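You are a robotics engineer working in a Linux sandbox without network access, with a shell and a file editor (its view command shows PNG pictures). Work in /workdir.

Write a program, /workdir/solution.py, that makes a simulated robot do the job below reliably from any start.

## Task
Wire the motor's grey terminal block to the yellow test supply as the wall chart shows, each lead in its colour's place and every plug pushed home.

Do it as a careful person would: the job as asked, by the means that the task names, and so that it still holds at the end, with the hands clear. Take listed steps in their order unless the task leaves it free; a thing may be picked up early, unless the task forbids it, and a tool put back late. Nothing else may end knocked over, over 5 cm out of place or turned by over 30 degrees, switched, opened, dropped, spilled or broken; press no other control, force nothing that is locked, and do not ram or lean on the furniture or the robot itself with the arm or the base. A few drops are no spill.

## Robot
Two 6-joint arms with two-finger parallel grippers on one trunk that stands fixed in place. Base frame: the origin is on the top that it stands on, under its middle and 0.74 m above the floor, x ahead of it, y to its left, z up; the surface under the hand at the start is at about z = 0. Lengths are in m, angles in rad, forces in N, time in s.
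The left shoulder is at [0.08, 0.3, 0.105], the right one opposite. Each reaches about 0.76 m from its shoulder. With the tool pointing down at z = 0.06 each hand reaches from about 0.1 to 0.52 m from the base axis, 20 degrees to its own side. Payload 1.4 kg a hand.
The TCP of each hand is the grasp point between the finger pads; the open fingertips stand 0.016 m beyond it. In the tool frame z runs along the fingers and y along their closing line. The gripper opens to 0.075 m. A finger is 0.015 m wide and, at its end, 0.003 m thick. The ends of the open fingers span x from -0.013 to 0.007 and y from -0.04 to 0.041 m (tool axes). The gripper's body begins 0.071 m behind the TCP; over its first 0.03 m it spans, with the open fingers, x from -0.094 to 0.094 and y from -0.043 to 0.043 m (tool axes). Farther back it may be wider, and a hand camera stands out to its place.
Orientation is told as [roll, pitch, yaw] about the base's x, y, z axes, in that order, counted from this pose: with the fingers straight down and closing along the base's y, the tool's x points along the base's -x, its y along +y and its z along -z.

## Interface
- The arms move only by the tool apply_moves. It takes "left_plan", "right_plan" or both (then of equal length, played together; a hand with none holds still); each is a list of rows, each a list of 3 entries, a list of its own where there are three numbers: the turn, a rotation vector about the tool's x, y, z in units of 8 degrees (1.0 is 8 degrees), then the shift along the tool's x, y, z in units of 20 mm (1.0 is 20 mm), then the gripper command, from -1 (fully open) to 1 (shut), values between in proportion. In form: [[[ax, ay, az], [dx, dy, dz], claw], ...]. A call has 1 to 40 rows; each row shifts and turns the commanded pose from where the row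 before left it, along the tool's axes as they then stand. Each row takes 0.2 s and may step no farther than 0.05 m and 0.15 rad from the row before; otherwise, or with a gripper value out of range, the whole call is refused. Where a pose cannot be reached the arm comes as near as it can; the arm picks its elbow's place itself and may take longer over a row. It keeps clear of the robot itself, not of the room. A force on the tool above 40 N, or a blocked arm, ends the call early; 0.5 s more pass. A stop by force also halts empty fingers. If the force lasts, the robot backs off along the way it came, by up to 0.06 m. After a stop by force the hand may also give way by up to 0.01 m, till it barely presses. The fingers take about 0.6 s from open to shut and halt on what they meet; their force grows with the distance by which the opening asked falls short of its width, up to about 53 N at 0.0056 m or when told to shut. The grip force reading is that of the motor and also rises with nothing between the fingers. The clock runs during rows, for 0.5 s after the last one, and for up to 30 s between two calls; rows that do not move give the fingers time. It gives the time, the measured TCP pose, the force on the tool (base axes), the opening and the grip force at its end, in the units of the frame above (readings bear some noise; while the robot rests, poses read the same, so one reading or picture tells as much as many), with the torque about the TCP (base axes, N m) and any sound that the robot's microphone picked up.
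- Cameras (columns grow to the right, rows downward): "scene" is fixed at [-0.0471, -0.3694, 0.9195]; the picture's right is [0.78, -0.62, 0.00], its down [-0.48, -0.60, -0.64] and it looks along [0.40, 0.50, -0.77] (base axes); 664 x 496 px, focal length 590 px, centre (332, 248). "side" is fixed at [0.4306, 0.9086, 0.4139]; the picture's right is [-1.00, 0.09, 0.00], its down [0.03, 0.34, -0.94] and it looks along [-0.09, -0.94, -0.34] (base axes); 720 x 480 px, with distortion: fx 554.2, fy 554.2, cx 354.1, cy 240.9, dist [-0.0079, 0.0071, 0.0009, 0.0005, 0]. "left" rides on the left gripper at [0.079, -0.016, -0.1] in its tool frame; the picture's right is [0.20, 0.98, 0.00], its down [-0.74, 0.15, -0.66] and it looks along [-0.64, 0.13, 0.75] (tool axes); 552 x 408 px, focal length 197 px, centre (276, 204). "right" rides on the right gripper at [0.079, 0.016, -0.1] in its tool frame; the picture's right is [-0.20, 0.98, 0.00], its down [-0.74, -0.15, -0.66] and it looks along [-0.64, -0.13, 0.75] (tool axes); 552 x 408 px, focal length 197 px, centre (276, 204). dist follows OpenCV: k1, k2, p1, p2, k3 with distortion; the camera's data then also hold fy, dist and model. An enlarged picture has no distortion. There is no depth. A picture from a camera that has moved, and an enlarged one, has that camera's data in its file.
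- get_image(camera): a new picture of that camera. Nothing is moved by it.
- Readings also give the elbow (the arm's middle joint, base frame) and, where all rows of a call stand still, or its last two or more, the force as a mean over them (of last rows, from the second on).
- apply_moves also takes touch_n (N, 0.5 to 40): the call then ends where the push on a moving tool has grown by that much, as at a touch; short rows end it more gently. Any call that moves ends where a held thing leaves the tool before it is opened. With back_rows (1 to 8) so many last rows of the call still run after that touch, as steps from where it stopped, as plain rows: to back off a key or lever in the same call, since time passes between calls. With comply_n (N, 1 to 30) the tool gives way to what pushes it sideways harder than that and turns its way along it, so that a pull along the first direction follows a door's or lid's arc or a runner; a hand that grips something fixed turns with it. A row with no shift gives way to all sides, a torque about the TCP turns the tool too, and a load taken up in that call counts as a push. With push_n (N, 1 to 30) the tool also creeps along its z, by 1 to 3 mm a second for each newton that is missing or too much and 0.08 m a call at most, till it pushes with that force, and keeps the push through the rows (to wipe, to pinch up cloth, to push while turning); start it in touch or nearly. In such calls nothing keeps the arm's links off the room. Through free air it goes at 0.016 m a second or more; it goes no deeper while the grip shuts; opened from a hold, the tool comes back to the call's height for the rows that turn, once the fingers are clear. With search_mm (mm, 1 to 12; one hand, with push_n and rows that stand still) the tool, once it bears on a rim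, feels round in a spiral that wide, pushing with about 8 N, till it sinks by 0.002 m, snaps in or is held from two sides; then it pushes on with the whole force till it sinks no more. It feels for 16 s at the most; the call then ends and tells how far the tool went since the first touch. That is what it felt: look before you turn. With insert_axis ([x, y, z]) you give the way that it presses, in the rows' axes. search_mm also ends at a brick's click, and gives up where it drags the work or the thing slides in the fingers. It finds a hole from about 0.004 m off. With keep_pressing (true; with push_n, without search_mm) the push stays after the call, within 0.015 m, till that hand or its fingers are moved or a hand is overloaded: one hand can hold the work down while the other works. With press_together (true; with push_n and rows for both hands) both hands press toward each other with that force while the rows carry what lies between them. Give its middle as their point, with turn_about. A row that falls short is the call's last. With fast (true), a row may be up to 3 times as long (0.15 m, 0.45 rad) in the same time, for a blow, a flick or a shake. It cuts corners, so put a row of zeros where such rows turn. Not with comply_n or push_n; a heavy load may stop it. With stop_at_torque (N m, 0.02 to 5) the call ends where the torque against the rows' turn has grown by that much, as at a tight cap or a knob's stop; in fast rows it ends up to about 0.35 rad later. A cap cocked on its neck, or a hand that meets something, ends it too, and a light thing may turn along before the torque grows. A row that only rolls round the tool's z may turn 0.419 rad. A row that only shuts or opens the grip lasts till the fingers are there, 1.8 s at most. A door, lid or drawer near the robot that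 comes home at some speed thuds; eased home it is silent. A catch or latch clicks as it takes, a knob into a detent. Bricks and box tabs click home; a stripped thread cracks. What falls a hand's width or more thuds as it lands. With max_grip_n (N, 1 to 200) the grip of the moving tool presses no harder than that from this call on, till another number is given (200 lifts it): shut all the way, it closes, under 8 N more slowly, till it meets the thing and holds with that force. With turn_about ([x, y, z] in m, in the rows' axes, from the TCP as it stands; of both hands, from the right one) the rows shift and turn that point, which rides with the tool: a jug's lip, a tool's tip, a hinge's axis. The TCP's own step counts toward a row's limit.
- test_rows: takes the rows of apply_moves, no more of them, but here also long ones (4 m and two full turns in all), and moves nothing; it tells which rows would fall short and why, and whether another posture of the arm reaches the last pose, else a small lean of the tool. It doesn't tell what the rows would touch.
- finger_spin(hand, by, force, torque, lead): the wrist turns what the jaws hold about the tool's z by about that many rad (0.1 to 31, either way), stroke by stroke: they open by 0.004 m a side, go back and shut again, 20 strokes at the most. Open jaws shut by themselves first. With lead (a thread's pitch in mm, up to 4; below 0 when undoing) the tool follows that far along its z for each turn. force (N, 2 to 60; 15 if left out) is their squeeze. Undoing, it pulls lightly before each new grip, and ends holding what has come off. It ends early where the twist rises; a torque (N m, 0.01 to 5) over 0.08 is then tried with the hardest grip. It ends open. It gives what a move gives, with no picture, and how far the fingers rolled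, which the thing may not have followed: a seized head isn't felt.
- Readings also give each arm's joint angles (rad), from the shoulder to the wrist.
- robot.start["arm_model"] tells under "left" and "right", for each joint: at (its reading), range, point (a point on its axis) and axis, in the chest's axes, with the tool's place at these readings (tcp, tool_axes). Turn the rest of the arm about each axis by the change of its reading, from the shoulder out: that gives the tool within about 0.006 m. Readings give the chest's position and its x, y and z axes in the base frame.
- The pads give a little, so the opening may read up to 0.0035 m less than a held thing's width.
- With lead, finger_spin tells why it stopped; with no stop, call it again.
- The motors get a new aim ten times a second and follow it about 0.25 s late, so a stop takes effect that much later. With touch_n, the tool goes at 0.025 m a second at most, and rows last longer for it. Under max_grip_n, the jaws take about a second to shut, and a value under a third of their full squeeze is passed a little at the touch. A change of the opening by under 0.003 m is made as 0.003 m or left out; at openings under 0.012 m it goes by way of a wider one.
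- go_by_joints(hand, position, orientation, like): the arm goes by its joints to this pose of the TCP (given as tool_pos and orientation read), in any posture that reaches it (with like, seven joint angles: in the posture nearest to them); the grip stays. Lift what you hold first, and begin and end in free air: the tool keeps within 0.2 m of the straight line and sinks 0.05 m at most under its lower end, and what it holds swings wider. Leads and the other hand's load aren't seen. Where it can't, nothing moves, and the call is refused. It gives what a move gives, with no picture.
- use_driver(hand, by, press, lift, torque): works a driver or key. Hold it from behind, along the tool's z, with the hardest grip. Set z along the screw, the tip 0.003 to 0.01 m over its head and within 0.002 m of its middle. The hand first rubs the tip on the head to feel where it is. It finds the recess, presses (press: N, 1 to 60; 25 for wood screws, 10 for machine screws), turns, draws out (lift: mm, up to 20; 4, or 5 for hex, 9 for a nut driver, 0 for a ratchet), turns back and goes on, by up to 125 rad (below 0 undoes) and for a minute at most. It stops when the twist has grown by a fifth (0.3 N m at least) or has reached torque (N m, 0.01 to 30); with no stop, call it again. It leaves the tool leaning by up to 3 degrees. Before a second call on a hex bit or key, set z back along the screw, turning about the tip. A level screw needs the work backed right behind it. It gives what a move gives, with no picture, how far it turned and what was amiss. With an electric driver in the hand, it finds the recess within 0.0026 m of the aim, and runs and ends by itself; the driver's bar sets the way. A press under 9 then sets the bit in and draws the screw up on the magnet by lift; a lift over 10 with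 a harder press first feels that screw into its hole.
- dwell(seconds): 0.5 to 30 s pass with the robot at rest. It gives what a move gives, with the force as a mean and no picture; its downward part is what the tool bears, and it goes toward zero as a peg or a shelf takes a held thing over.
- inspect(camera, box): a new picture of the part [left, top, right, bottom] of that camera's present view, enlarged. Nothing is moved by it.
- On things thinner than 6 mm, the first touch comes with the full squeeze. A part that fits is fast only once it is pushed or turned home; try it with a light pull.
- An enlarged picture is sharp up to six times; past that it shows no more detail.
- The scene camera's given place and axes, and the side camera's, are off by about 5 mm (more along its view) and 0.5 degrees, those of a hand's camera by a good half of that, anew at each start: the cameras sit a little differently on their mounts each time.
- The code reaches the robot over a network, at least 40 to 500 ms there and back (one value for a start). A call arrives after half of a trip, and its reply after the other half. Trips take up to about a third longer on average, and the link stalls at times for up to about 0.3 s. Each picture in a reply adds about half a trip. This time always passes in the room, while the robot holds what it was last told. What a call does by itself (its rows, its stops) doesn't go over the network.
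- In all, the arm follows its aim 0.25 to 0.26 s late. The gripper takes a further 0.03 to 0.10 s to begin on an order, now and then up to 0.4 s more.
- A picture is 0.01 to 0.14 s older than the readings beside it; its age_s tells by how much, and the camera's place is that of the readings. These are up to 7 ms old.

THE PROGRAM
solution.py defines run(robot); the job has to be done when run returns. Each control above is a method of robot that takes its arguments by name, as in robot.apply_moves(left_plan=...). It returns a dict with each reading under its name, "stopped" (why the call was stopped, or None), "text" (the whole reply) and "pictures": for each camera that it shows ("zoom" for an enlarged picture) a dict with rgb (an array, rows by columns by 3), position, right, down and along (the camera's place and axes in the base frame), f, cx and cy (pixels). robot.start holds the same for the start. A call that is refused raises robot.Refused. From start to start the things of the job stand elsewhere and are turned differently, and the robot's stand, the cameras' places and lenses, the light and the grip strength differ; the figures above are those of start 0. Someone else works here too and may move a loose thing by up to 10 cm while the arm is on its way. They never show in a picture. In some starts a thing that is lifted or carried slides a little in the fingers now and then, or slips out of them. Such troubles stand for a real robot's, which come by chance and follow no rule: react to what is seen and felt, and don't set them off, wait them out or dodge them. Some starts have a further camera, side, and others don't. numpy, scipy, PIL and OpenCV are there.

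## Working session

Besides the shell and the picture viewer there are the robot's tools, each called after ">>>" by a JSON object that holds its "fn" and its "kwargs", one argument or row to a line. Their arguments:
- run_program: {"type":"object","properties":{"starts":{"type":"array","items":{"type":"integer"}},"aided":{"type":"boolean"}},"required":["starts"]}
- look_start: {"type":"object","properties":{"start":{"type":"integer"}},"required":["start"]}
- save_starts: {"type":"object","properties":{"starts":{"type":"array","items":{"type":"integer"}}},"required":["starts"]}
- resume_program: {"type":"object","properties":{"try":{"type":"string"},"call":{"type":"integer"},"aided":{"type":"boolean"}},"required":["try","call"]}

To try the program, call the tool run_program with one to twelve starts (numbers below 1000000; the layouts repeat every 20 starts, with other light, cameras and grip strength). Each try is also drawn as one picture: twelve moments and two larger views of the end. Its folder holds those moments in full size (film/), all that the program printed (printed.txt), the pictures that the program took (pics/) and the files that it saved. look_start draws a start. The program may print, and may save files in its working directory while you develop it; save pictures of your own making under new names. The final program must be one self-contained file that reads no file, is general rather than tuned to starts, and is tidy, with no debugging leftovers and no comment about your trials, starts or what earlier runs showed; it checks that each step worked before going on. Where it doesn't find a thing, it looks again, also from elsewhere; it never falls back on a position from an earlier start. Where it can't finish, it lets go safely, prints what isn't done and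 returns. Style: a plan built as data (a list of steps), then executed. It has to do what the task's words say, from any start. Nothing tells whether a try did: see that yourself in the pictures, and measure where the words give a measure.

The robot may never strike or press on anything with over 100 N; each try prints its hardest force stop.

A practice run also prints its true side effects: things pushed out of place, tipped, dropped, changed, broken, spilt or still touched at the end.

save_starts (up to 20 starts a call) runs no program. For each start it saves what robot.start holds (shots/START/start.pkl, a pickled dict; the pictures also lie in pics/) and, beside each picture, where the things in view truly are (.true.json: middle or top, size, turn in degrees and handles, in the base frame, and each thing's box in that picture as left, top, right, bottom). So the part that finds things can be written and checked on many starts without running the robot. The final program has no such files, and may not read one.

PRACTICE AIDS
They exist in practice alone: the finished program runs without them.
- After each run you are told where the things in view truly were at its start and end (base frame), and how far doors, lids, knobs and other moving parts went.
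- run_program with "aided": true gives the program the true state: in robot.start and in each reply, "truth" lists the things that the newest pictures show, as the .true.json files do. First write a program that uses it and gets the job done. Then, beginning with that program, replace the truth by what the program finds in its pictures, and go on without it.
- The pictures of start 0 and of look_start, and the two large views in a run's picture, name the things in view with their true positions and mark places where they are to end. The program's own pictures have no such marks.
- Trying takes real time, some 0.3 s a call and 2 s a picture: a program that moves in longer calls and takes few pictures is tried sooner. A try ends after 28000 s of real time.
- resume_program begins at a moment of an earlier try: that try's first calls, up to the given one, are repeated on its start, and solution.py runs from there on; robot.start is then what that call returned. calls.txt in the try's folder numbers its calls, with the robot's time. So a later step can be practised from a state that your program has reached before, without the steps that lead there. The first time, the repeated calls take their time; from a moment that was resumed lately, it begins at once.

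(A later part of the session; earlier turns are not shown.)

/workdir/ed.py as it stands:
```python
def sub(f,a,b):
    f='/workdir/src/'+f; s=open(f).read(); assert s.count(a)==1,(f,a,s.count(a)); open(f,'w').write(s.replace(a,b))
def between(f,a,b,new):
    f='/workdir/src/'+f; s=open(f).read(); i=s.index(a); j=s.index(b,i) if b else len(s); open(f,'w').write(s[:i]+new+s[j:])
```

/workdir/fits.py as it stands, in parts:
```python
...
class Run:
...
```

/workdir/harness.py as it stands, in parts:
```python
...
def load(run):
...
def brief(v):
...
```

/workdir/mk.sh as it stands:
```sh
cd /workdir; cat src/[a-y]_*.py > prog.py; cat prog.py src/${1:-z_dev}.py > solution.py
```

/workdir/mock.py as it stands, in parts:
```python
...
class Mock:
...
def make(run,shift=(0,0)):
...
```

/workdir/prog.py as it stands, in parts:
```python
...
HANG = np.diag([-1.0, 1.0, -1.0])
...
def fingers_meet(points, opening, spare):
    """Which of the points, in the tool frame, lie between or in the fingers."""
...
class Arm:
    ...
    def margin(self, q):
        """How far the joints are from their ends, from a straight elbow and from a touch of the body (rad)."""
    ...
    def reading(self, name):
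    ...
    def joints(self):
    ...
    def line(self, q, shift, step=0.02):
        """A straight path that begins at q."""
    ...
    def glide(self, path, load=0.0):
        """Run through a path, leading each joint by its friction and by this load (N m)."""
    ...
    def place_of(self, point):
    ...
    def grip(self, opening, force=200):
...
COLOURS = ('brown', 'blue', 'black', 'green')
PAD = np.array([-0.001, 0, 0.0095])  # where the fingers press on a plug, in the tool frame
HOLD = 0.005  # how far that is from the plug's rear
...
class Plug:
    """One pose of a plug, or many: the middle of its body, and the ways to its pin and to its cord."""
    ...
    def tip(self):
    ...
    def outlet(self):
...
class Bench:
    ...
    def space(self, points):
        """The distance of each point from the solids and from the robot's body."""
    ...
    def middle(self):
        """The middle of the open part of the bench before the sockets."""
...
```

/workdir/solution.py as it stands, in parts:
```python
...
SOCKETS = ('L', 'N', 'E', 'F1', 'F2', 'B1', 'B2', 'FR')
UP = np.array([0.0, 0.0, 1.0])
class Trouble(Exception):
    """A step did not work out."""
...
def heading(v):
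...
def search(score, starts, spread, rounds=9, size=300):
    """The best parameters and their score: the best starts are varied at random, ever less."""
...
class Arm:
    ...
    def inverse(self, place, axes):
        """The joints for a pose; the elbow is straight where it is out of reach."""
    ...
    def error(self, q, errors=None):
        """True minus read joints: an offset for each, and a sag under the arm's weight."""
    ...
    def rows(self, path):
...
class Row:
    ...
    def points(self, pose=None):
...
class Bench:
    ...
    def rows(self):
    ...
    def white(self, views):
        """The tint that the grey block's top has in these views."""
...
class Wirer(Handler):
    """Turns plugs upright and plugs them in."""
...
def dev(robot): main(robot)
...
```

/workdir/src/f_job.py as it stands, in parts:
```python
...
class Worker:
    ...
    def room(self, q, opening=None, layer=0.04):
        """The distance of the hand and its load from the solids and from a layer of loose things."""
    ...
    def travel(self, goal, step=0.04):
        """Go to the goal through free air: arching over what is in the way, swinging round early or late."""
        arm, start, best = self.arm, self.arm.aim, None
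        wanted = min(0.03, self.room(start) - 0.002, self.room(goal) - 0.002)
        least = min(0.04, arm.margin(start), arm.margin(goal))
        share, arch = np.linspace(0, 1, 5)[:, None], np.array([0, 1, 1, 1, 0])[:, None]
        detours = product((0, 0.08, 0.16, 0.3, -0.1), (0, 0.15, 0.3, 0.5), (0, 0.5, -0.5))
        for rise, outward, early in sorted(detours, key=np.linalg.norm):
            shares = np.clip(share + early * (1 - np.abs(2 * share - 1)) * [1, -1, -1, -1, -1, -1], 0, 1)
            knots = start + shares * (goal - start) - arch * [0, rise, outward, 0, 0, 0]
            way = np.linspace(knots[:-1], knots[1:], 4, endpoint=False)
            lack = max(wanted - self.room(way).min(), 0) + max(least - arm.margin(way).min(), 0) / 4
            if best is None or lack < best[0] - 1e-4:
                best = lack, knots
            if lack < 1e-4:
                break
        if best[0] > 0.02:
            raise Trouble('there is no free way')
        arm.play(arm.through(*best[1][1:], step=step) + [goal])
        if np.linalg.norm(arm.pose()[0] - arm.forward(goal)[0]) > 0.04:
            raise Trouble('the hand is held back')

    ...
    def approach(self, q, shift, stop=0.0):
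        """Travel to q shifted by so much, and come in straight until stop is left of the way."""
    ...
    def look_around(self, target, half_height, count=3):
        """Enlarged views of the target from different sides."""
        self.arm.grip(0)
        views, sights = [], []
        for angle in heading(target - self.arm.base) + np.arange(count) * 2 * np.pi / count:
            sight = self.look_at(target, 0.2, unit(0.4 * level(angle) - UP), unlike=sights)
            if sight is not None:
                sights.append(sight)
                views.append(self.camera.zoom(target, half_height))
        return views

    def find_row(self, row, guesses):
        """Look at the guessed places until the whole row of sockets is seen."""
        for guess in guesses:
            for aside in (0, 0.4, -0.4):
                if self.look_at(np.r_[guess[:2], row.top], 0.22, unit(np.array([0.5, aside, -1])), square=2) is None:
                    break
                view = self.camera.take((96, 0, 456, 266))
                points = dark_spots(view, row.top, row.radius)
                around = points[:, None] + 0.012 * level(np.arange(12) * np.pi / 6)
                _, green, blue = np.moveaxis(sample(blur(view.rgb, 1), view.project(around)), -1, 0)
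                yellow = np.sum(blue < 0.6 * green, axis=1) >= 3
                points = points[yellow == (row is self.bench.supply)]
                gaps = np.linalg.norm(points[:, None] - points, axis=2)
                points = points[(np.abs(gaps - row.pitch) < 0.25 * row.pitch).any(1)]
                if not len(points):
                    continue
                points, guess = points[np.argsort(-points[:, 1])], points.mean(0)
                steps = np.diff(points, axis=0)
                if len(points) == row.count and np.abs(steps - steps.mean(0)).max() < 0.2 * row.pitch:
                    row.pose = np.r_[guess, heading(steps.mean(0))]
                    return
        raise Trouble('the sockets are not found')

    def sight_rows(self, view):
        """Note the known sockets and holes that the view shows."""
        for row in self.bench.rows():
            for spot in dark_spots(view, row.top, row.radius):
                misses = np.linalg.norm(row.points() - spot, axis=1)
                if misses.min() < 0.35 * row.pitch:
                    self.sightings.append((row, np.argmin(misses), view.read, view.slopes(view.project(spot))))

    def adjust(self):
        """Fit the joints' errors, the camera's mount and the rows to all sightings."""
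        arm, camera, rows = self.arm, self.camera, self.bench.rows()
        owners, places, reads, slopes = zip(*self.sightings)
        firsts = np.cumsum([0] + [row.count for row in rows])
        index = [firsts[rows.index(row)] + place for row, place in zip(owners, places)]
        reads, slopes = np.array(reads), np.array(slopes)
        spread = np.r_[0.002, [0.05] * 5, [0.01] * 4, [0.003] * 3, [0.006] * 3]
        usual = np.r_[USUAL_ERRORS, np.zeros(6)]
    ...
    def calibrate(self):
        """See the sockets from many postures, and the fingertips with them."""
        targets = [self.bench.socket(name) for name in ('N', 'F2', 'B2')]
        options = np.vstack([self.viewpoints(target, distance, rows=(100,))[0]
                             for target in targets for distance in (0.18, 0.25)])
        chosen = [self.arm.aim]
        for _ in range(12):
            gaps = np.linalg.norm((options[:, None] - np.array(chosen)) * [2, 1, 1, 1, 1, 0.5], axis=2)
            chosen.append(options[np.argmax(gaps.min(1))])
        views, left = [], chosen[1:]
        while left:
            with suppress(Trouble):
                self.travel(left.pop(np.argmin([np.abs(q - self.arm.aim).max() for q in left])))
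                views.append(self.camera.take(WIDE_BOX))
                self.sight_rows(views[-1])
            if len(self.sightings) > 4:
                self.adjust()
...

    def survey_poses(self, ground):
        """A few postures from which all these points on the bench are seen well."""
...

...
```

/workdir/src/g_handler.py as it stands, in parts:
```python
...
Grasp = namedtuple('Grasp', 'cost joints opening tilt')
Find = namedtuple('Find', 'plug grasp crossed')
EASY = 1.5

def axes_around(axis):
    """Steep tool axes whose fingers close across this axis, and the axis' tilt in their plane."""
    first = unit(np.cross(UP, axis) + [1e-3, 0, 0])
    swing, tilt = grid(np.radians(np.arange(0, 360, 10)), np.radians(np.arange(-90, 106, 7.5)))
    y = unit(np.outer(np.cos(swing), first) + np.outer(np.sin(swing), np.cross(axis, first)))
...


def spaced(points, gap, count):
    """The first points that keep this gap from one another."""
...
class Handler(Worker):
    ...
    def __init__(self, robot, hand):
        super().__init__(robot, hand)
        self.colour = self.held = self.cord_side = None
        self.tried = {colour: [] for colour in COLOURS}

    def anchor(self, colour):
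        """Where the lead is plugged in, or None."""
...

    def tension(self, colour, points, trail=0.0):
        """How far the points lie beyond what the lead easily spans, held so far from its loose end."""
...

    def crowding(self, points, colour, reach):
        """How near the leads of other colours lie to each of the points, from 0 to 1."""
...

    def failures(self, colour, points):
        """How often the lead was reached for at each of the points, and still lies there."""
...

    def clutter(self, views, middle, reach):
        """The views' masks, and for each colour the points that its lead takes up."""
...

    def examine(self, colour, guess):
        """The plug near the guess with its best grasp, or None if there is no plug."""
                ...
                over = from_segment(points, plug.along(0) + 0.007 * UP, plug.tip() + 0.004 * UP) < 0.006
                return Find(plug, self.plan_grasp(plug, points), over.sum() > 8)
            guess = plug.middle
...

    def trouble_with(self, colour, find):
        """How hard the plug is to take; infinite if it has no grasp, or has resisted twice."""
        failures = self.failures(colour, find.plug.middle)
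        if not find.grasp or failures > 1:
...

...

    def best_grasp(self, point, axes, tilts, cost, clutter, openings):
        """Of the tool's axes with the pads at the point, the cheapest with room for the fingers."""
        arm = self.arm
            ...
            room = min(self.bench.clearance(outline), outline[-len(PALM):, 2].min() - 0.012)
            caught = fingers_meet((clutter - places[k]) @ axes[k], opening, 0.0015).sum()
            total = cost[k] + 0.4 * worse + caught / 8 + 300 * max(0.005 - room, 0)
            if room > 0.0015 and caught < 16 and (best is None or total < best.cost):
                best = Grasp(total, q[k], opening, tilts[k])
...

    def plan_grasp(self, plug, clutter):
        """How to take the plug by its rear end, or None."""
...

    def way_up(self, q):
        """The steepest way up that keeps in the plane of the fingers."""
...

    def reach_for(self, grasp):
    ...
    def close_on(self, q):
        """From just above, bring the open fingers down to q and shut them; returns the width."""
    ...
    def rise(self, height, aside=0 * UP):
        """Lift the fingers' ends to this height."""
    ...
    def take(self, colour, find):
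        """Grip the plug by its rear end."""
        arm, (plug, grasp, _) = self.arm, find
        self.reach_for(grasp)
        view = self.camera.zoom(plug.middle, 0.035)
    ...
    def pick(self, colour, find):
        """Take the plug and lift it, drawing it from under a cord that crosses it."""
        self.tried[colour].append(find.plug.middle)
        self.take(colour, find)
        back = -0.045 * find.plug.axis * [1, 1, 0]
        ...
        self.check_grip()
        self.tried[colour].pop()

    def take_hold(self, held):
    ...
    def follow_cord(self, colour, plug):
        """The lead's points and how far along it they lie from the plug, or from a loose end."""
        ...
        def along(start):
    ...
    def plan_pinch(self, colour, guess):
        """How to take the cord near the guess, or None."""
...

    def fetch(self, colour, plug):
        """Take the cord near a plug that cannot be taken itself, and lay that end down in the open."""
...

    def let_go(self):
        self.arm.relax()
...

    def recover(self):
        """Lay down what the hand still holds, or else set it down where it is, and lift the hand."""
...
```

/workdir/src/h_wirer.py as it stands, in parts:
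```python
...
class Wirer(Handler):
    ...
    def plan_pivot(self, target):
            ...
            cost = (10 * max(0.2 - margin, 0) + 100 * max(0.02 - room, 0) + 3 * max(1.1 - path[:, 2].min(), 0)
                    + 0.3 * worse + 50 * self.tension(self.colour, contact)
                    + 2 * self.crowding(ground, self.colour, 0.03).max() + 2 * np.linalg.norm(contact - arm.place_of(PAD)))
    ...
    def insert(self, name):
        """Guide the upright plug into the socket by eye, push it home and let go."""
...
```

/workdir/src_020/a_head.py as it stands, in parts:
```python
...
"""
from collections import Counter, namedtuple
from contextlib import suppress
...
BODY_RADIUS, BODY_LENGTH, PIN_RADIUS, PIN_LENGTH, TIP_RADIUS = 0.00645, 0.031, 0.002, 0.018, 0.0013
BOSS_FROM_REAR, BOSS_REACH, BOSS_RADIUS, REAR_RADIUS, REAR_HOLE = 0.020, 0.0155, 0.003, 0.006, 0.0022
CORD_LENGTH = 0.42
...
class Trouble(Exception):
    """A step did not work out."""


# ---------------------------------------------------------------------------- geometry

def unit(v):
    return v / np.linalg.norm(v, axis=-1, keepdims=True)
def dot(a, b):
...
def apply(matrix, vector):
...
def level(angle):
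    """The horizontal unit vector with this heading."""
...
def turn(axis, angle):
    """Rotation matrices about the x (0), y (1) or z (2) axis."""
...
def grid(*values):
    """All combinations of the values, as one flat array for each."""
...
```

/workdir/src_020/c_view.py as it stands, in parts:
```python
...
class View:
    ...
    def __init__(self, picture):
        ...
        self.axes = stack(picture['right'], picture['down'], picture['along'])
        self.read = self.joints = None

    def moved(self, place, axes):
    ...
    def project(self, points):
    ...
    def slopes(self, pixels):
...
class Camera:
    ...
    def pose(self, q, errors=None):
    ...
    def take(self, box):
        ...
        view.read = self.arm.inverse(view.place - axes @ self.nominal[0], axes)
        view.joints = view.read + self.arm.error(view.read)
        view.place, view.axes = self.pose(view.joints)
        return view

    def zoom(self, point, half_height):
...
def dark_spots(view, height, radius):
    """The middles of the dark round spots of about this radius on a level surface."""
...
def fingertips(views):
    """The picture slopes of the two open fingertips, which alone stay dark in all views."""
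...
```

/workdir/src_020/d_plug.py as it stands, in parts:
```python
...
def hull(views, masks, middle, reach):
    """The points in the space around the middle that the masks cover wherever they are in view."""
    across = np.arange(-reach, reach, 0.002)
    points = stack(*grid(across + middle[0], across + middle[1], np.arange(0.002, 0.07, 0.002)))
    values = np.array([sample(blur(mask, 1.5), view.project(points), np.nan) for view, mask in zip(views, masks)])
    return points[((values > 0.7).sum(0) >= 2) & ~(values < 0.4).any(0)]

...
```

View /workdir/v/a.png

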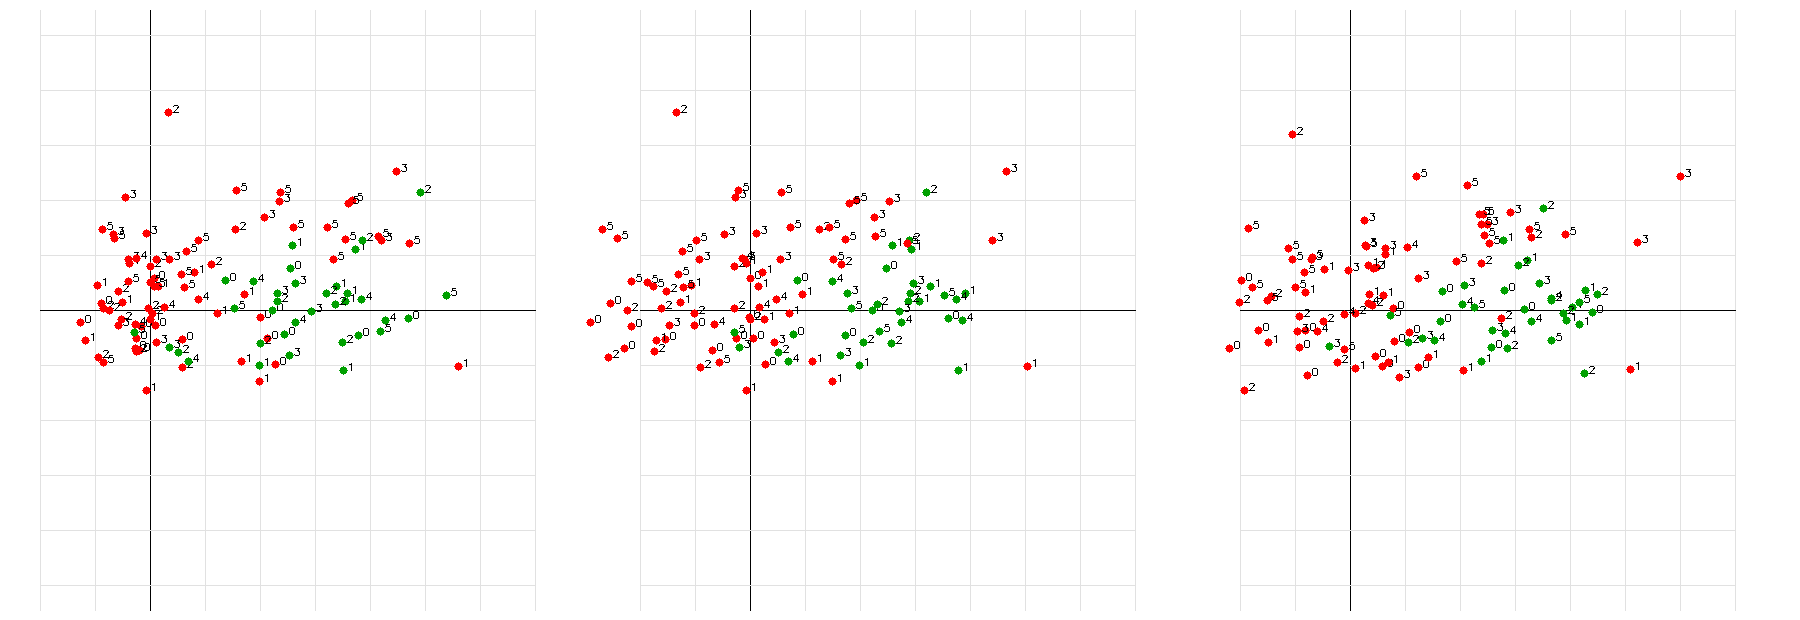

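```bash
cd /workdir; rm -rf src_021; cp -r src src_021
cat > e1.py <<'EOF'
from ed import *
# calibration
between('f_job.py','    def sight_rows(','    def adjust(','''    def sight_rows(self, view, whole=False):
        """Note the sockets and holes that show where they are known, or with whole, the rows that show in full."""
        view = view.moved(*self.camera.pose(view.read + self.arm.error(view.read)))
        for row in self.bench.rows():
            spots = dark_spots(view, row.top, row.radius)
            for shift in spots - row.pose[:3] if whole else [0 * UP]:
                pairs = np.argwhere(distance_matrix(row.points() + shift, spots) < 0.3 * row.pitch)
                if not whole or len(pairs) == row.count and np.linalg.norm(shift) < 1.5 * row.pitch:
                    self.sightings += [(row, place, view.read, view.slopes(view.project(spots[k]))) for place, k in pairs]

''')
sub('f_job.py','''                    row.pose = np.r_[guess, heading(steps.mean(0))]
                    return
''','''                    row.pose = np.r_[guess, heading(steps.mean(0))]
                    return self.sight_rows(view, whole=True)
''')
between('f_job.py','''                self.sight_rows(views[-1])
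''','    def survey_poses','''                self.sight_rows(views[-1], whole=True)
                self.adjust()
        self.tips = fingertips(views)
        for _ in range(2):
            self.adjust()
            self.sightings = []
            for view in views:
                self.sight_rows(view)
            counts = Counter(sighting[:2] for sighting in self.sightings)
            if sum(count > 1 for count in counts.values()) < len(SOCKETS):
                raise Trouble('not all sockets are seen')
        if self.adjust() > 0.0015:
            raise Trouble('the pictures of the sockets do not agree')
        self.white = self.bench.white([self.camera.placed(view) for view in views])

''')
sub('f_job.py','view = view.moved(*self.camera.pose(view.read + self.arm.error(view.read)))','view = self.camera.placed(view)')
sub('c_view.py','''        view.joints = view.read + self.arm.error(view.read)
        view.place, view.axes = self.pose(view.joints)
        return view
''','''        return self.placed(view)

    def placed(self, view):
        """The view with its camera where the calibration puts it."""
        return view.moved(*self.pose(view.read + self.arm.error(view.read)))
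''')
sub('c_view.py','self.read = self.joints = None','self.read = None')
sub('d_plug.py','''that the masks cover wherever they are in view."""''','''that the masks cover in all views."""''')
sub('d_plug.py','''view.project(points), np.nan) for view, mask in zip(views, masks)])
    return points[((values > 0.7).sum(0) >= 2) & ~(values < 0.4).any(0)]''','''view.project(points)) for view, mask in zip(views, masks)])
    return points[((values > 0.7).sum(0) >= 2) & (values > 0.4).all(0)]''')
EOF
python3 e1.py; grep -n "\.joints\b[^(]" src/*.py | grep -v "grasp.joints"; bash mk.sh
cat > tcal.py <<'EOF'
"""offline calibration from logged views"""
import sys,re,json
from fits import *
from mock import Mock
import solution as S
np.set_printoptions(precision=1,suppress=True,linewidth=170)
for run in sys.argv[1:]:
    R=Run('runs/'+run); L=open('runs/'+run+'/dev.txt').read()
    w=Wirer(Mock(R.calls[0][2]),'left'); C=w.camera; arm=w.arm
    n0=int(re.search(r'p(\d+)\] +> calibrate',L)[1]); n1=int(re.search(r'p(\d+)\] +> survey',L)[1]); it=iter(range(99))
    def take(box):
        v=R.view(next(it)); axes=v.axes@C.nominal[1].T; v.read=arm.inverse(v.place-axes@C.nominal[0],axes); return C.placed(v)
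    C.take=take; w.look_at=lambda *a,**k:UP; w.travel=lambda *a:None
    w.find_row(w.bench.supply,[np.zeros(3)]); w.find_row(w.bench.block,[np.zeros(3)]*2)
    adj=w.adjust; log=[]
    def adjust(): r=adj(); log.append(len(w.sightings)); log2[:]=[r]; return r
    log2=[]; w.adjust=adjust
    try: w.calibrate()
    except Trouble as e: print('TROUBLE',e)
    print(run,n0,n1,log,'res %.2f'%(log2[0]*1e3),w.bench.supply.pose*1e3,w.bench.block.pose*1e3,w.white.round(2)*100)
EOF
python3 tcal.py 021_start3{0,1,2,3,4,5} 020_start2{0,1,2,5} 019_start1
```

```text
021_start30 2 14 [8, 8, 11, 16, 16, 16, 19, 19, 19, 22, 22, 22, 22, 39, 39] res 0.25 [  403.6   275.2    53.9 -1563.8] [  404.1    29.7    40.5 -1568.1] [-1.  4.]
021_start31 2 14 [8, 8, 11, 14, 14, 17, 22, 22, 25, 28, 33, 38, 38, 46, 46] res 0.23 [  421.5   576.7    55.2 -1567.3] [  422.    330.8    39.6 -1571.6] [-3.  3.]
021_start32 2 14 [11, 16, 19, 27, 27, 27, 32, 35, 38, 38, 38, 41, 41, 47, 47] res 0.25 [  403.    270.8    54.5 -1582.8] [  399.2    24.2    40.4 -1586.2] [-1.  0.]
021_start33 2 14 [11, 11, 11, 11, 19, 19, 19, 19, 19, 22, 25, 30, 30, 41, 41] res 0.18 [  412.1   375.1    55.  -1563.2] [  413.8   129.7    39.8 -1562.2] [2. 4.]
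021_start34 2 14 [8, 13, 13, 13, 18, 21, 21, 26, 29, 29, 32, 32, 32, 44, 44] res 0.43 [  423.4   273.4    54.4 -1569.4] [  423.1    27.9    40.2 -1573.1] [-7.  5.]
021_start35 2 14 [11, 11, 11, 16, 16, 16, 16, 21, 26, 29, 32, 32, 32, 41, 41] res 0.28 [  404.3   362.5    55.  -1566.1] [  404.6   115.9    39.7 -1570.3] [-3.  4.]
020_start20 3 15 [11, 14, 17, 17, 20, 25, 25, 25, 25, 25, 25, 25, 25, 44, 44] res 0.24 [  356.    233.5    55.1 -1557.2] [  359.3   -11.4    39.8 -1558.1] [-1.  6.]
020_start21 2 14 [11, 16, 16, 21, 24, 27, 27, 32, 32, 32, 32, 32, 32, 44, 44] res 0.41 [  418.3   276.2    54.6 -1568.3] [  418.3    29.4    40.2 -1572.3] [-7.  8.]
020_start22 2 14 [11, 11, 11, 14, 19, 24, 29, 32, 32, 32, 32, 32, 32, 42, 42] res 0.22 [  401.7   581.     54.8 -1559.9] [  403.8   333.9    40.2 -1562.8] [ 3. -1.]
020_start25 2 14 [11, 11, 11, 16, 19, 19, 22, 22, 22, 27, 30, 33, 33, 45, 45] res 0.22 [  402.6   383.4    55.7 -1568. ] [  404.7   136.8    39.3 -1565.4] [1. 4.]Traceback (most recent call last):
  File "/workdir/tcal.py", line 8, in <module>
    R=Run('runs/'+run); L=open('runs/'+run+'/dev.txt').read()
  File "/workdir/fits.py", line 18, in __init__
    s.calls=harness.load(run); s.files=harness.pic_files(run,s.calls); s.pics=[c[2]['pictures']['zoom'] for c in s.calls if c[0]=='inspect']; s.fits=[]
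            ~~~~~~~~~~~~^^^^^
  File "/workdir/harness.py", line 27, in load
    with open(run+'/calls.pkl','rb') as f:
         ~~~~^^^^^^^^^^^^^^^^^^^^^^^
FileNotFoundError: [Errno 2] No such file or directory: 'runs/019_start1/calls.pkl'
```

```bash
cd /workdir; cat > e2.py <<'EOF'
from ed import *
sub('f_job.py','''            counts = Counter(sighting[:2] for sighting in self.sightings)
            if sum(count > 1 for count in counts.values()) < len(SOCKETS):
''','''            if len({sighting[:2] for sighting in self.sightings}) < len(SOCKETS):
''')
sub('a_head.py','''    """A step did not work out."""
''','''    """A step did not work out."""


class Snag(Trouble):
    """Something holds the hand back."""
''')
sub('f_job.py',"raise Trouble('the hand is held back')","raise Snag('the hand is held back')")
g='g_handler.py'
sub(g,"Find = namedtuple('Find', 'plug grasp crossed')\nEASY = 1.5","Find = namedtuple('Find', 'plug grasp clutter crossed')\nEASY, PIN_HOLD = 1.5, BODY_LENGTH + 0.011")
sub(g,"np.radians(np.arange(-90, 106, 7.5)))","np.radians(np.arange(-180, 180, 7.5)))")
sub(g,'''        self.colour = self.held = self.cord_side = None
        self.tried = {colour: [] for colour in COLOURS}
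''','''        self.colour = self.held = self.cord_side = self.tail = None
        self.tried = defaultdict(list)
''')
sub('a_head.py','import Counter, namedtuple','import Counter, defaultdict, namedtuple')
between(g,'    def tension(','    def crowding(','''    def tension(self, points, trail=0.0):
        """How far the points lie beyond what the lead easily spans, held so far from its loose end."""
        if self.tail is None:
            return np.zeros(points.shape[:-1])
        return np.maximum(np.linalg.norm(points - self.tail, axis=-1) - 0.8 * (CORD_LENGTH - trail), 0)

''')
between(g,'    def failures(','    def clutter(','''    def failures(self, colour, part, points):
        """How often this part of the lead was reached for at each of the points, and still lies there."""
        return sum(np.linalg.norm((points - other)[..., :2], axis=-1) < 0.015 for other in self.tried[colour, part])

''')
sub(g,"return Find(plug, self.plan_grasp(plug, points), over.sum() > 8)","return Find(plug, self.plan_grasp(plug, points, HOLD), points, over.sum() > 8)")
sub(g,"failures = self.failures(colour, find.plug.middle)","failures = self.failures(colour, 'rear', find.plug.middle)")
sub(g,'''            caught = fingers_meet((clutter - places[k]) @ axes[k], opening, 0.0015).sum()
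            total = cost[k] + 0.4 * worse + caught / 8 + 300 * max(0.005 - room, 0)
            if room > 0.0015 and caught < 16 and (best is None or total < best.cost):''','''            local = (clutter - places[k]) @ axes[k]
            caught = np.sum(fingers_meet(local, opening, 0.0015) & (np.abs(local[:, 1]) > clear))
            total = cost[k] + 0.4 * worse + caught / 10 + 300 * max(0.005 - room, 0)
            if room > 0.0015 and caught < 28 and (best is None or total < best.cost):''')
sub(g,'''    def best_grasp(self, point, axes, tilts, cost, clutter, openings):
        """Of the tool's axes with the pads at the point, the cheapest with room for the fingers."""''','''    def best_grasp(self, point, axes, tilts, cost, clutter, openings, clear=0.0):
        """Of the tool's axes with the pads at the point, the cheapest with room for the fingers.

        Clutter within clear of their middle plane stays untouched when they shut.
        """''')
between(g,'    def plan_grasp(','    def way_up(','''    def plan_grasp(self, plug, clutter, hold):
        """How to take the plug so far from its rear, or None."""
        axes, tilts = axes_around(plug.axis)
        sideways, facing = np.abs(axes[:, :, 1] @ plug.boss), np.cross(axes[:, :, 1], plug.axis) @ plug.boss
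        boss = plug.outlet() - np.outer((0, 0.004, 0.008), plug.boss) + np.sign(hold - BOSS_FROM_REAR) * 0.0024 * plug.axis
        free = (sideways < 0.5) | ~fingers_meet((boss - plug.along(hold)) @ axes + PAD, 0.02, 0).any(1)
        if hold == PIN_HOLD:
            return self.best_grasp(plug.along(hold), axes[free], tilts[free], tilts[free] > 0, clutter, (0.021,))
        free &= (tilts > -1.6) & (tilts < 1.85)
        cost = (0.25 * np.abs(tilts - 0.26) + 1.5 * np.maximum(-1.3 - tilts, 0) + 0.8 * (1 - sideways)
                + 3 * np.maximum(facing - 0.6, 0))
        return self.best_grasp(plug.along(hold), axes[free], tilts[free], cost[free], clutter, (0.026, 0.021), 0.004)

''')
sub(g,'''        arm, (plug, grasp, _) = self.arm, find
''','''        arm, plug, grasp = self.arm, find.plug, find.grasp
''')
sub(g,'''        arm.grip(0)
        self.colour, self.cord_side = colour, np.sign(plug.boss @ axes[:, 1])
''','''        arm.grip(0)
        self.carry(colour, plug.middle)
        self.cord_side = plug.boss @ axes[:, 1]
''')
sub(g,"self.tried[colour].append(find.plug.middle)\n        self.take","self.tried[colour, 'rear'].append(find.plug.middle)\n        self.take")
sub(g,'''        self.tried[colour].pop()
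''','''        self.tried[colour, 'rear'].pop()

    def carry(self, colour, place):
        """Note that the lead is held at its end that lay here, and where its other end is."""
        self.guesses[colour] = [guess for guess in self.guesses[colour] if np.linalg.norm((guess - place)[:2]) > 0.03]
        self.colour, self.tail = colour, self.anchor(colour)
        if self.tail is None and self.guesses[colour]:
            self.tail = self.guesses[colour][0]
''')
between(g,'    def fetch(','    def let_go(','''    def cord_grasp(self, colour, plug):
        """How to take the cord near the plug or near a loose end, how far from that end, and where that is."""
        points, trails = self.follow_cord(colour, plug)
        out = np.linalg.norm(points - self.arm.base, axis=1)
        cost = (10 * np.abs(trails - 0.06) + 100 * np.maximum(0.035 - trails, 0)
                + 60 * np.maximum(np.abs(out - 0.33) - 0.16, 0) + 100 * np.maximum(0.025 - self.bench.space(points), 0)
                + self.crowding(points, colour, 0.02) + self.failures(colour, 'cord', points))
        for guess in spaced(points[np.argsort(cost)], 0.03, 3):
            self.tried[colour, 'cord'].append(guess)
            grasp = self.plan_pinch(colour, guess)
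            if grasp:
                trail = trails[np.argmin(np.linalg.norm(points - guess, axis=1))]
                return grasp, min(trail, CORD_LENGTH / 2), points[np.argmin(trails)]
        raise Trouble('the cord cannot be taken')

    def fetch(self, colour, finds):
        """Move a plug that cannot be taken by its rear into the open, by its pin or else by its cord."""
        for find in finds:
            grasp, trail, end = self.plan_grasp(find.plug, find.clutter, PIN_HOLD), 0.03, find.plug.middle
            if grasp and not self.failures(colour, 'pin', end):
                self.tried[colour, 'pin'].append(end)
                break
        else:
            turn_of = len(self.tried[colour, 'cord'])
            grasp, trail, end = self.cord_grasp(colour, finds[turn_of % len(finds)].plug if finds else None)
        self.reach_for(grasp)
        if not THINNEST < self.close_on(grasp.joints) < 0.015:
            raise Trouble('the lead is not between the fingers')
        self.carry(colour, end)
        self.rise(min(trail, 0.08) + 0.08)
        self.lay_down(trail)

    def lay_down(self, trail=0.0):
        """Put down in the open the plug that is held, or that trails the fingers by so much; returns where."""
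        arm, bench, colour = self.arm, self.bench, self.colour
        out, yaw, way = grid(np.arange(0.23, 0.39, 0.025), np.radians(np.arange(-90, 91, 6)), np.arange(8) * np.pi / 4)
        spots = arm.base + out[:, None] * level(yaw)
        hang = min(trail, 0.08)
        ends, above = spots + hang * level(way), spots + (hang + 0.06) * UP
        rest = np.vstack([self.leads[colour], arm.place_of(PAD)]).mean(0) if self.tail is None else self.tail
        axes = turn(2, yaw + arm.aim[5]) @ HANG
        low = 0.012 + 0 * yaw if self.held is None else np.maximum(0.012, 0.003 - axes[:, 2] @ (self.held.tip() - PAD))
        q = arm.inverse(ends + low[:, None] * UP - apply(axes, PAD), axes)
        others = np.vstack([*self.guesses[colour], *self.tried[colour, 'rear'], *self.tried[colour, 'pin'], 9 * UP])
        cost = (40 * np.maximum(0.07 - bench.space(spots), 0) + 60 * np.maximum(0.05 - bench.space(ends), 0)
                + 3 * self.crowding(spots, colour, 0.06) + 30 * self.tension(above, trail)
                + 30 * np.maximum(0.07 - distance_matrix(spots, others).min(1), 0)
                + 3 * np.linalg.norm(spots - bench.middle(), axis=1) + np.linalg.norm(spots - arm.place_of(PAD), axis=1)
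                - 0.5 * dot(level(way), unit(rest - spots)) + 20 * np.maximum(0.1 - arm.margin(q), 0))
        best = np.argmin(cost)
        self.guesses[colour].insert(0, spots[best] + BODY_RADIUS * UP)
        self.approach(q[best], above[best] - ends[best])
        self.let_go()
        return spots[best]

''')
sub(g,"EASY, PIN_HOLD = 1.5, BODY_LENGTH + 0.011","EASY, PIN_HOLD, THINNEST = 1.5, BODY_LENGTH + 0.011, 0.0003")
between(g,'    def recover(',None,'''    def recover(self, snagged=False):
        """Lay down what the hand still holds, or else set it down where it is, and lift the hand.

        The end of a lead that has snagged is not taken again from where it is laid.
        """
        arm, colour = self.arm, self.colour
        if colour and arm.reading('grip_width') > THINNEST:
            with suppress(Trouble, arm.robot.Refused):
                self.rise(0.12)
                spot = self.lay_down()
                for part in ('rear', 'rear', 'pin') * snagged:
                    self.tried[colour, part].append(spot)
                return
            with suppress(Trouble, arm.robot.Refused):
                arm.glide(arm.line(arm.joints(), -max(self.room(arm.joints(), layer=0), 0.002) * UP))
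        with suppress(Trouble, arm.robot.Refused):
            self.let_go()


''')
sub('h_wirer.py','self.tension(self.colour, contact)','self.tension(contact)')
EOF
python3 e2.py; bash mk.sh
cat > tgr.py <<'EOF'
"""offline examine + grasp planning on the logged close looks"""
import sys,re,time
from fits import *
from mock import make
np.set_printoptions(precision=2,suppress=True,linewidth=170)
out=[]
for run in sys.argv[1:]:
    R=Run('runs/'+run); L=open('runs/'+run+'/dev.txt').read().split('\n'); w=make(run); st=pickle.load(open('runs/%s/state.pkl'%run,'rb')); w.arm.errors=st['err']; w.camera.errors=st['cam']
    F={f[1][-1][0]:f for f in R.fits if f[0]=='fit_plug'}
    for l in L:
        m=re.search(r'> examine \((\w+) ',l)
        if m: colour=m[1]
        m=re.search(r'p(\d+)\] +examine +-> Find\((Plug\(.*?\)) (None|Grasp\(.*?\))',l)
        if m:
            f=F[int(m[1])-1]; views=[R.view(*x) for x in f[1]]; w.look_around=lambda *a:views
            import prog; prog.fit_plug=lambda *a:(Plug(*f[2]),1,1)
            t=time.time(); find=w.examine(colour,f[2][0]); pin=w.plan_grasp(find.plug,find.clutter,PIN_HOLD)
            out.append((run,views[-1].no,find,views))
            if m[3]=='None' or not find.grasp: print(run[-2:],views[-1].no,harness.brief(find.plug),'r%.2f'%np.linalg.norm((find.plug.middle-w.arm.base)[:2]),m[3],'->',harness.brief(find.grasp),'pin',harness.brief(pin),'%.1fs'%(time.time()-t))
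print(len(out),sum(not o[2].grasp for o in out))
EOF
python3 tgr.py 021_start3{0,1,2,3,4,5}
```

```text
30 50 Plug([173.  83.   6.] ax[-0.99  0.17 -0.  ] boss[0.2 1.  0.2]) r0.24 None -> Grasp(c3.85 o0.021 t98) pin Grasp(c0.44 o0.021 t-90) 0.2s
30 130 Plug([ 232. -141.    6.] ax[-0. -1. -0.] boss[-1.  -0.   0.2]) r0.47 None -> None pin None 0.1s
30 173 Plug([ 240. -114.   11.] ax[-0.87 -0.42  0.26] boss[-0.2  0.8  0.6]) r0.45 None -> None pin Grasp(c0.32 o0.021 t-90) 0.2s
30 197 Plug([ 240. -114.   11.] ax[-0.87 -0.42  0.27] boss[-0.2  0.8  0.6]) r0.45 None -> None pin Grasp(c0.27 o0.021 t-90) 0.2s
30 221 Plug([ 240. -114.   11.] ax[-0.86 -0.42  0.29] boss[-0.2  0.8  0.6]) r0.45 None -> None pin Grasp(c0.26 o0.021 t-90) 0.2s
30 266 Plug([212. 158.   6.] ax[ 0.84  0.54 -0.  ] boss[-0.5  0.8  0.3]) r0.21 None -> None pin None 0.2s
30 269 Plug([184. 115.   6.] ax[-0.68 -0.73  0.  ] boss[-0.7  0.7 -0.2]) r0.22 None -> None pin Grasp(c0.01 o0.021 t-90) 0.2s
30 293 Plug([212. 158.   6.] ax[ 0.84  0.55 -0.  ] boss[-0.5  0.8  0.3]) r0.21 None -> None pin None 0.2s
30 296 Plug([184. 114.   6.] ax[-0.68 -0.73  0.  ] boss[-0.7  0.7 -0.2]) r0.22 None -> None pin Grasp(c0.01 o0.021 t-90) 0.2s
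30 320 Plug([212. 158.   6.] ax[ 0.84  0.55 -0.  ] boss[-0.5  0.8  0.3]) r0.21 None -> None pin None 0.2s
30 323 Plug([184. 115.   6.] ax[-0.68 -0.73  0.  ] boss[-0.7  0.7 -0.2]) r0.22 None -> None pin Grasp(c0.01 o0.021 t-90) 0.2s
30 347 Plug([180. 133.  16.] ax[-0.76 -0.65  0.04] boss[-0.6  0.7 -0.3]) r0.21 None -> None pin Grasp(c0.00 o0.021 t-90) 0.3s
30 381 Plug([224.  70.  17.] ax[-0.56 -0.81  0.15] boss[-0.8  0.5 -0.3]) r0.28 None -> None pin Grasp(c0.37 o0.021 t-98) 0.3s
30 390 Plug([276. 288.   6.] ax[-0.45  0.89 -0.  ] boss[-0.2 -0.   1. ]) r0.22 None -> None pin None 0.2s
30 393 Plug([345. 298.   6.] ax[ 0.38 -0.93  0.  ] boss[-0.9 -0.4 -0.2]) r0.28 None -> None pin None 0.2s
30 414 Plug([276. 288.   6.] ax[-0.45  0.9  -0.  ] boss[-0.2 -0.   1. ]) r0.22 None -> None pin None 0.2s
30 417 Plug([345. 298.   8.] ax[ 0.36 -0.9   0.23] boss[-0.8 -0.4 -0.3]) r0.28 None -> None pin None 0.2s
30 441 Plug([269. 299.   6.] ax[-1.   -0.05 -0.  ] boss[-0.1  0.9  0.5]) r0.21 None -> Grasp(c2.39 o0.021 t98) pin Grasp(c1.64 o0.021 t98) 0.1s
30 444 Plug([345. 298.   6.] ax[ 0.4  -0.92  0.  ] boss[-0.9 -0.4 -0.2]) r0.28 None -> None pin None 0.2s
30 471 Plug([302.  85.   6.] ax[-0.32 -0.95  0.  ] boss[-0.6  0.2  0.8]) r0.32 None -> None pin None 0.1s
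31 40 Plug([128. 428.   6.] ax[-0.13 -0.99  0.  ] boss[-1.   0.2  0.2]) r0.14 None -> None pin None 0.1s
31 43 Plug([154. 468.  12.] ax[ 0.21 -0.96 -0.16] boss[-0.9 -0.3  0.3]) r0.19 None -> None pin Grasp(c4.52 o0.021 t68) 0.2s
31 62 Plug([128. 428.   6.] ax[-0.12 -0.99  0.  ] boss[-0.9  0.1  0.3]) r0.14 None -> None pin None 0.1s
31 65 Plug([154. 468.  12.] ax[ 0.21 -0.96 -0.16] boss[-0.9 -0.3  0.3]) r0.19 None -> None pin Grasp(c4.61 o0.021 t68) 0.2s
31 90 Plug([156. 466.   6.] ax[-0.06 -1.    0.  ] boss[ 0.5 -0.   0.9]) r0.19 None -> None pin Grasp(c1.35 o0.021 t105) 0.2s
31 127 Plug([157. 479.   6.] ax[ 0.99 -0.15  0.  ] boss[0.1 0.6 0.8]) r0.20 None -> Grasp(c3.27 o0.026 t90) pin Grasp(c2.79 o0.021 t-82) 0.2s
31 346 Plug([358. 328.   6.] ax[-0.73  0.68 -0.  ] boss[ 0.7  0.7 -0.2]) r0.30 None -> None pin Grasp(c1.95 o0.021 t105) 0.2s
32 137 Plug([337.  33.  12.] ax[0.04 0.81 0.59] boss[ 0.7  0.4 -0.6]) r0.38 None -> None pin Grasp(c2.39 o0.021 t-120) 0.2s
33 74 Plug([149. 329.   6.] ax[ 0.97 -0.23  0.  ] boss[-0.2 -0.9  0.3]) r0.09 None -> None pin Grasp(c1.17 o0.021 t-112) 0.1s
33 96 Plug([201. 276.  11.] ax[ 0.83 -0.53  0.16] boss[0.3 0.7 0.6]) r0.14 None -> None pin Grasp(c0.01 o0.021 t-105) 0.2s
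33 207 Plug([149. 299.   6.] ax[-0.05 -1.   -0.  ] boss[-0.9  0.   0.5]) r0.09 None -> None pin None 0.1s
33 240 Plug([147. 298.   6.] ax[ 0.06 -1.   -0.  ] boss[-1.  -0.1  0. ]) r0.09 None -> None pin None 0.1s
33 268 Plug([263. 183.   6.] ax[-0.74  0.67  0.  ] boss[-0.6 -0.7  0.5]) r0.23 None -> None pin None 0.2s
33 362 Plug([341. 463.   6.] ax[0.9  0.43 0.  ] boss[ 0.4 -0.9  0. ]) r0.32 None -> None pin Grasp(c0.17 o0.021 t-82) 0.1s
33 386 Plug([343. 462.   6.] ax[ 0.91  0.41 -0.  ] boss[ 0.4 -0.9  0. ]) r0.33 None -> None pin Grasp(c0.19 o0.021 t-82) 0.1s
33 410 Plug([345. 461.   6.] ax[0.94 0.35 0.  ] boss[ 0.3 -0.9  0. ]) r0.33 None -> None pin Grasp(c0.65 o0.021 t-75) 0.1s
34 44 Plug([170. 251.   6.] ax[ 0.69  0.72 -0.  ] boss[ 0.7 -0.7  0. ]) r0.12 None -> None pin Grasp(c0.31 o0.021 t-98) 0.1s
34 164 Plug([270. 420.   6.] ax[-0.81  0.58 -0.  ] boss[ 0.6  0.8 -0.3]) r0.24 None -> Grasp(c3.70 o0.021 t-90) pin Grasp(c0.31 o0.021 t-90) 0.2s
34 197 Plug([401. 170.  10.] ax[-0.78  0.5   0.37] boss[0.5 0.8 0. ]) r0.37 None -> None pin None 0.2s
34 381 Plug([169. 291.   6.] ax[-0.26 -0.97  0.  ] boss[-1.   0.3 -0.2]) r0.11 None -> None pin None 0.1s
35 48 Plug([ 98. 429.   6.] ax[ 0.5   0.86 -0.  ] boss[ 0.9 -0.5  0. ]) r0.13 None -> None pin Grasp(c0.09 o0.021 t-98) 0.1s
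35 84 Plug([151. 330.   6.] ax[0.86 0.5  0.  ] boss[ 0.5 -0.9  0. ]) r0.10 None -> None pin Grasp(c3.48 o0.021 t-112) 0.1s
35 154 Plug([149. 329.   6.] ax[0.75 0.66 0.  ] boss[ 0.7 -0.8  0. ]) r0.09 None -> None pin None 0.1s
35 251 Plug([152. 260.   6.] ax[ 0.76  0.66 -0.  ] boss[ 0.7 -0.8  0. ]) r0.10 None -> None pin Grasp(c3.47 o0.021 t-90) 0.1s
35 376 Plug([135. 249.   6.] ax[ 0.79  0.61 -0.  ] boss[ 0.6 -0.7  0.3]) r0.09 None -> None pin Grasp(c3.59 o0.021 t-98) 0.1s
35 402 Plug([237. 280.   6.] ax[ 0.97  0.24 -0.  ] boss[-0.1  0.5  0.9]) r0.18 None -> None pin None 0.1s
101 42
```

```bash
cd /workdir; cat > e3.py <<'EOF'
from ed import *
between('g_handler.py','    def plan_grasp(','    def way_up(','''    def plan_grasp(self, plug, clutter, hold):
        """How to take the plug so far from its rear, or None."""
        axes, tilts = axes_around(plug.axis)
        sideways, facing = np.abs(axes[:, :, 1] @ plug.boss), np.cross(axes[:, :, 1], plug.axis) @ plug.boss
        boss = plug.outlet() - np.outer((0, 0.004, 0.008), plug.boss) + np.sign(hold - BOSS_FROM_REAR) * 0.0024 * plug.axis
        cost = 1.0 * fingers_meet((boss - plug.along(hold)) @ axes + PAD, 0.02, 0).any(1) * (sideways > 0.4)
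        if hold == PIN_HOLD:
            return self.best_grasp(plug.along(hold), axes, tilts, 2 * cost + (tilts > 0), clutter, (0.021,))
        cost += (0.25 * np.abs(tilts - 0.26) + 1.5 * np.maximum(-1.3 - tilts, 0) + 0.8 * (1 - sideways)
                 + 3 * np.maximum(facing - 0.6, 0))
        fit = (tilts > -1.6) & (tilts < 1.85)
        return self.best_grasp(plug.along(hold), axes[fit], tilts[fit], cost[fit], clutter, (0.026, 0.021), 0.004)

''')
EOF
python3 e3.py; bash mk.sh; python3 tgr.py 021_start3{0,1,2,3,4,5} | sed -e 's/ax\[.*boss/b/' | cut -c1-140
```

```text
30 50 Plug([173.  83.   6.] b[0.2 1.  0.2]) r0.24 None -> Grasp(c3.85 o0.021 t98) pin Grasp(c0.44 o0.021 t-90) 0.2s
30 130 Plug([ 232. -141.    6.] b[-1.  -0.   0.2]) r0.47 None -> None pin None 0.1s
30 173 Plug([ 240. -114.   11.] b[-0.2  0.8  0.6]) r0.45 None -> None pin Grasp(c0.32 o0.021 t-90) 0.2s
30 197 Plug([ 240. -114.   11.] b[-0.2  0.8  0.6]) r0.45 None -> None pin Grasp(c0.27 o0.021 t-90) 0.2s
30 221 Plug([ 240. -114.   11.] b[-0.2  0.8  0.6]) r0.45 None -> None pin Grasp(c0.26 o0.021 t-90) 0.2s
30 266 Plug([212. 158.   6.] b[-0.5  0.8  0.3]) r0.21 None -> None pin None 0.2s
30 269 Plug([184. 115.   6.] b[-0.7  0.7 -0.2]) r0.22 None -> None pin Grasp(c0.01 o0.021 t-90) 0.2s
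30 293 Plug([212. 158.   6.] b[-0.5  0.8  0.3]) r0.21 None -> None pin None 0.2s
30 296 Plug([184. 114.   6.] b[-0.7  0.7 -0.2]) r0.22 None -> None pin Grasp(c0.01 o0.021 t-90) 0.2s
30 320 Plug([212. 158.   6.] b[-0.5  0.8  0.3]) r0.21 None -> None pin None 0.2s
30 323 Plug([184. 115.   6.] b[-0.7  0.7 -0.2]) r0.22 None -> None pin Grasp(c0.01 o0.021 t-90) 0.2s
30 347 Plug([180. 133.  16.] b[-0.6  0.7 -0.3]) r0.21 None -> None pin Grasp(c0.00 o0.021 t-90) 0.3s
30 381 Plug([224.  70.  17.] b[-0.8  0.5 -0.3]) r0.28 None -> None pin Grasp(c0.37 o0.021 t-98) 0.3s
30 390 Plug([276. 288.   6.] b[-0.2 -0.   1. ]) r0.22 None -> None pin None 0.2s
30 393 Plug([345. 298.   6.] b[-0.9 -0.4 -0.2]) r0.28 None -> None pin None 0.2s
30 414 Plug([276. 288.   6.] b[-0.2 -0.   1. ]) r0.22 None -> None pin None 0.2s
30 417 Plug([345. 298.   8.] b[-0.8 -0.4 -0.3]) r0.28 None -> None pin None 0.2s
30 441 Plug([269. 299.   6.] b[-0.1  0.9  0.5]) r0.21 None -> Grasp(c2.39 o0.021 t98) pin Grasp(c1.64 o0.021 t98) 0.1s
30 444 Plug([345. 298.   6.] b[-0.9 -0.4 -0.2]) r0.28 None -> None pin None 0.2s
30 471 Plug([302.  85.   6.] b[-0.6  0.2  0.8]) r0.32 None -> None pin None 0.2s
31 40 Plug([128. 428.   6.] b[-1.   0.2  0.2]) r0.14 None -> None pin None 0.2s
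31 43 Plug([154. 468.  12.] b[-0.9 -0.3  0.3]) r0.19 None -> None pin Grasp(c4.52 o0.021 t68) 0.2s
31 62 Plug([128. 428.   6.] b[-0.9  0.1  0.3]) r0.14 None -> None pin None 0.2s
31 65 Plug([154. 468.  12.] b[-0.9 -0.3  0.3]) r0.19 None -> None pin Grasp(c4.61 o0.021 t68) 0.2s
31 90 Plug([156. 466.   6.] b[ 0.5 -0.   0.9]) r0.19 None -> None pin Grasp(c1.35 o0.021 t105) 0.1s
31 127 Plug([157. 479.   6.] b[0.1 0.6 0.8]) r0.20 None -> Grasp(c3.27 o0.026 t90) pin Grasp(c2.79 o0.021 t-82) 0.2s
31 346 Plug([358. 328.   6.] b[ 0.7  0.7 -0.2]) r0.30 None -> None pin Grasp(c1.95 o0.021 t105) 0.2s
32 137 Plug([337.  33.  12.] b[ 0.7  0.4 -0.6]) r0.38 None -> None pin Grasp(c2.39 o0.021 t-120) 0.2s
33 74 Plug([149. 329.   6.] b[-0.2 -0.9  0.3]) r0.09 None -> None pin Grasp(c1.17 o0.021 t-112) 0.1s
33 96 Plug([201. 276.  11.] b[0.3 0.7 0.6]) r0.14 None -> None pin Grasp(c0.01 o0.021 t-105) 0.1s
33 207 Plug([149. 299.   6.] b[-0.9  0.   0.5]) r0.09 None -> None pin None 0.1s
33 240 Plug([147. 298.   6.] b[-1.  -0.1  0. ]) r0.09 None -> None pin None 0.1s
33 268 Plug([263. 183.   6.] b[-0.6 -0.7  0.5]) r0.23 None -> None pin None 0.2s
33 362 Plug([341. 463.   6.] b[ 0.4 -0.9  0. ]) r0.32 None -> None pin Grasp(c0.17 o0.021 t-82) 0.1s
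33 386 Plug([343. 462.   6.] b[ 0.4 -0.9  0. ]) r0.33 None -> None pin Grasp(c0.19 o0.021 t-82) 0.1s
33 410 Plug([345. 461.   6.] b[ 0.3 -0.9  0. ]) r0.33 None -> None pin Grasp(c0.65 o0.021 t-75) 0.1s
34 44 Plug([170. 251.   6.] b[ 0.7 -0.7  0. ]) r0.12 None -> None pin Grasp(c0.31 o0.021 t-98) 0.1s
34 164 Plug([270. 420.   6.] b[ 0.6  0.8 -0.3]) r0.24 None -> Grasp(c3.70 o0.021 t-90) pin Grasp(c0.31 o0.021 t-90) 0.2s
34 197 Plug([401. 170.  10.] b[0.5 0.8 0. ]) r0.37 None -> None pin None 0.1s
34 381 Plug([169. 291.   6.] b[-1.   0.3 -0.2]) r0.11 None -> None pin None 0.1s
35 48 Plug([ 98. 429.   6.] b[ 0.9 -0.5  0. ]) r0.13 None -> None pin Grasp(c0.09 o0.021 t-98) 0.1s
35 84 Plug([151. 330.   6.] b[ 0.5 -0.9  0. ]) r0.10 None -> None pin Grasp(c3.48 o0.021 t-112) 0.1s
35 154 Plug([149. 329.   6.] b[ 0.7 -0.8  0. ]) r0.09 None -> None pin None 0.1s
35 251 Plug([152. 260.   6.] b[ 0.7 -0.8  0. ]) r0.10 None -> None pin Grasp(c3.47 o0.021 t-90) 0.1s
35 376 Plug([135. 249.   6.] b[ 0.6 -0.7  0.3]) r0.09 None -> None pin Grasp(c3.59 o0.021 t-98) 0.1s
35 402 Plug([237. 280.   6.] b[-0.1  0.5  0.9]) r0.18 None -> Grasp(c2.54 o0.026 t-90) pin None 0.1s
101 41
```

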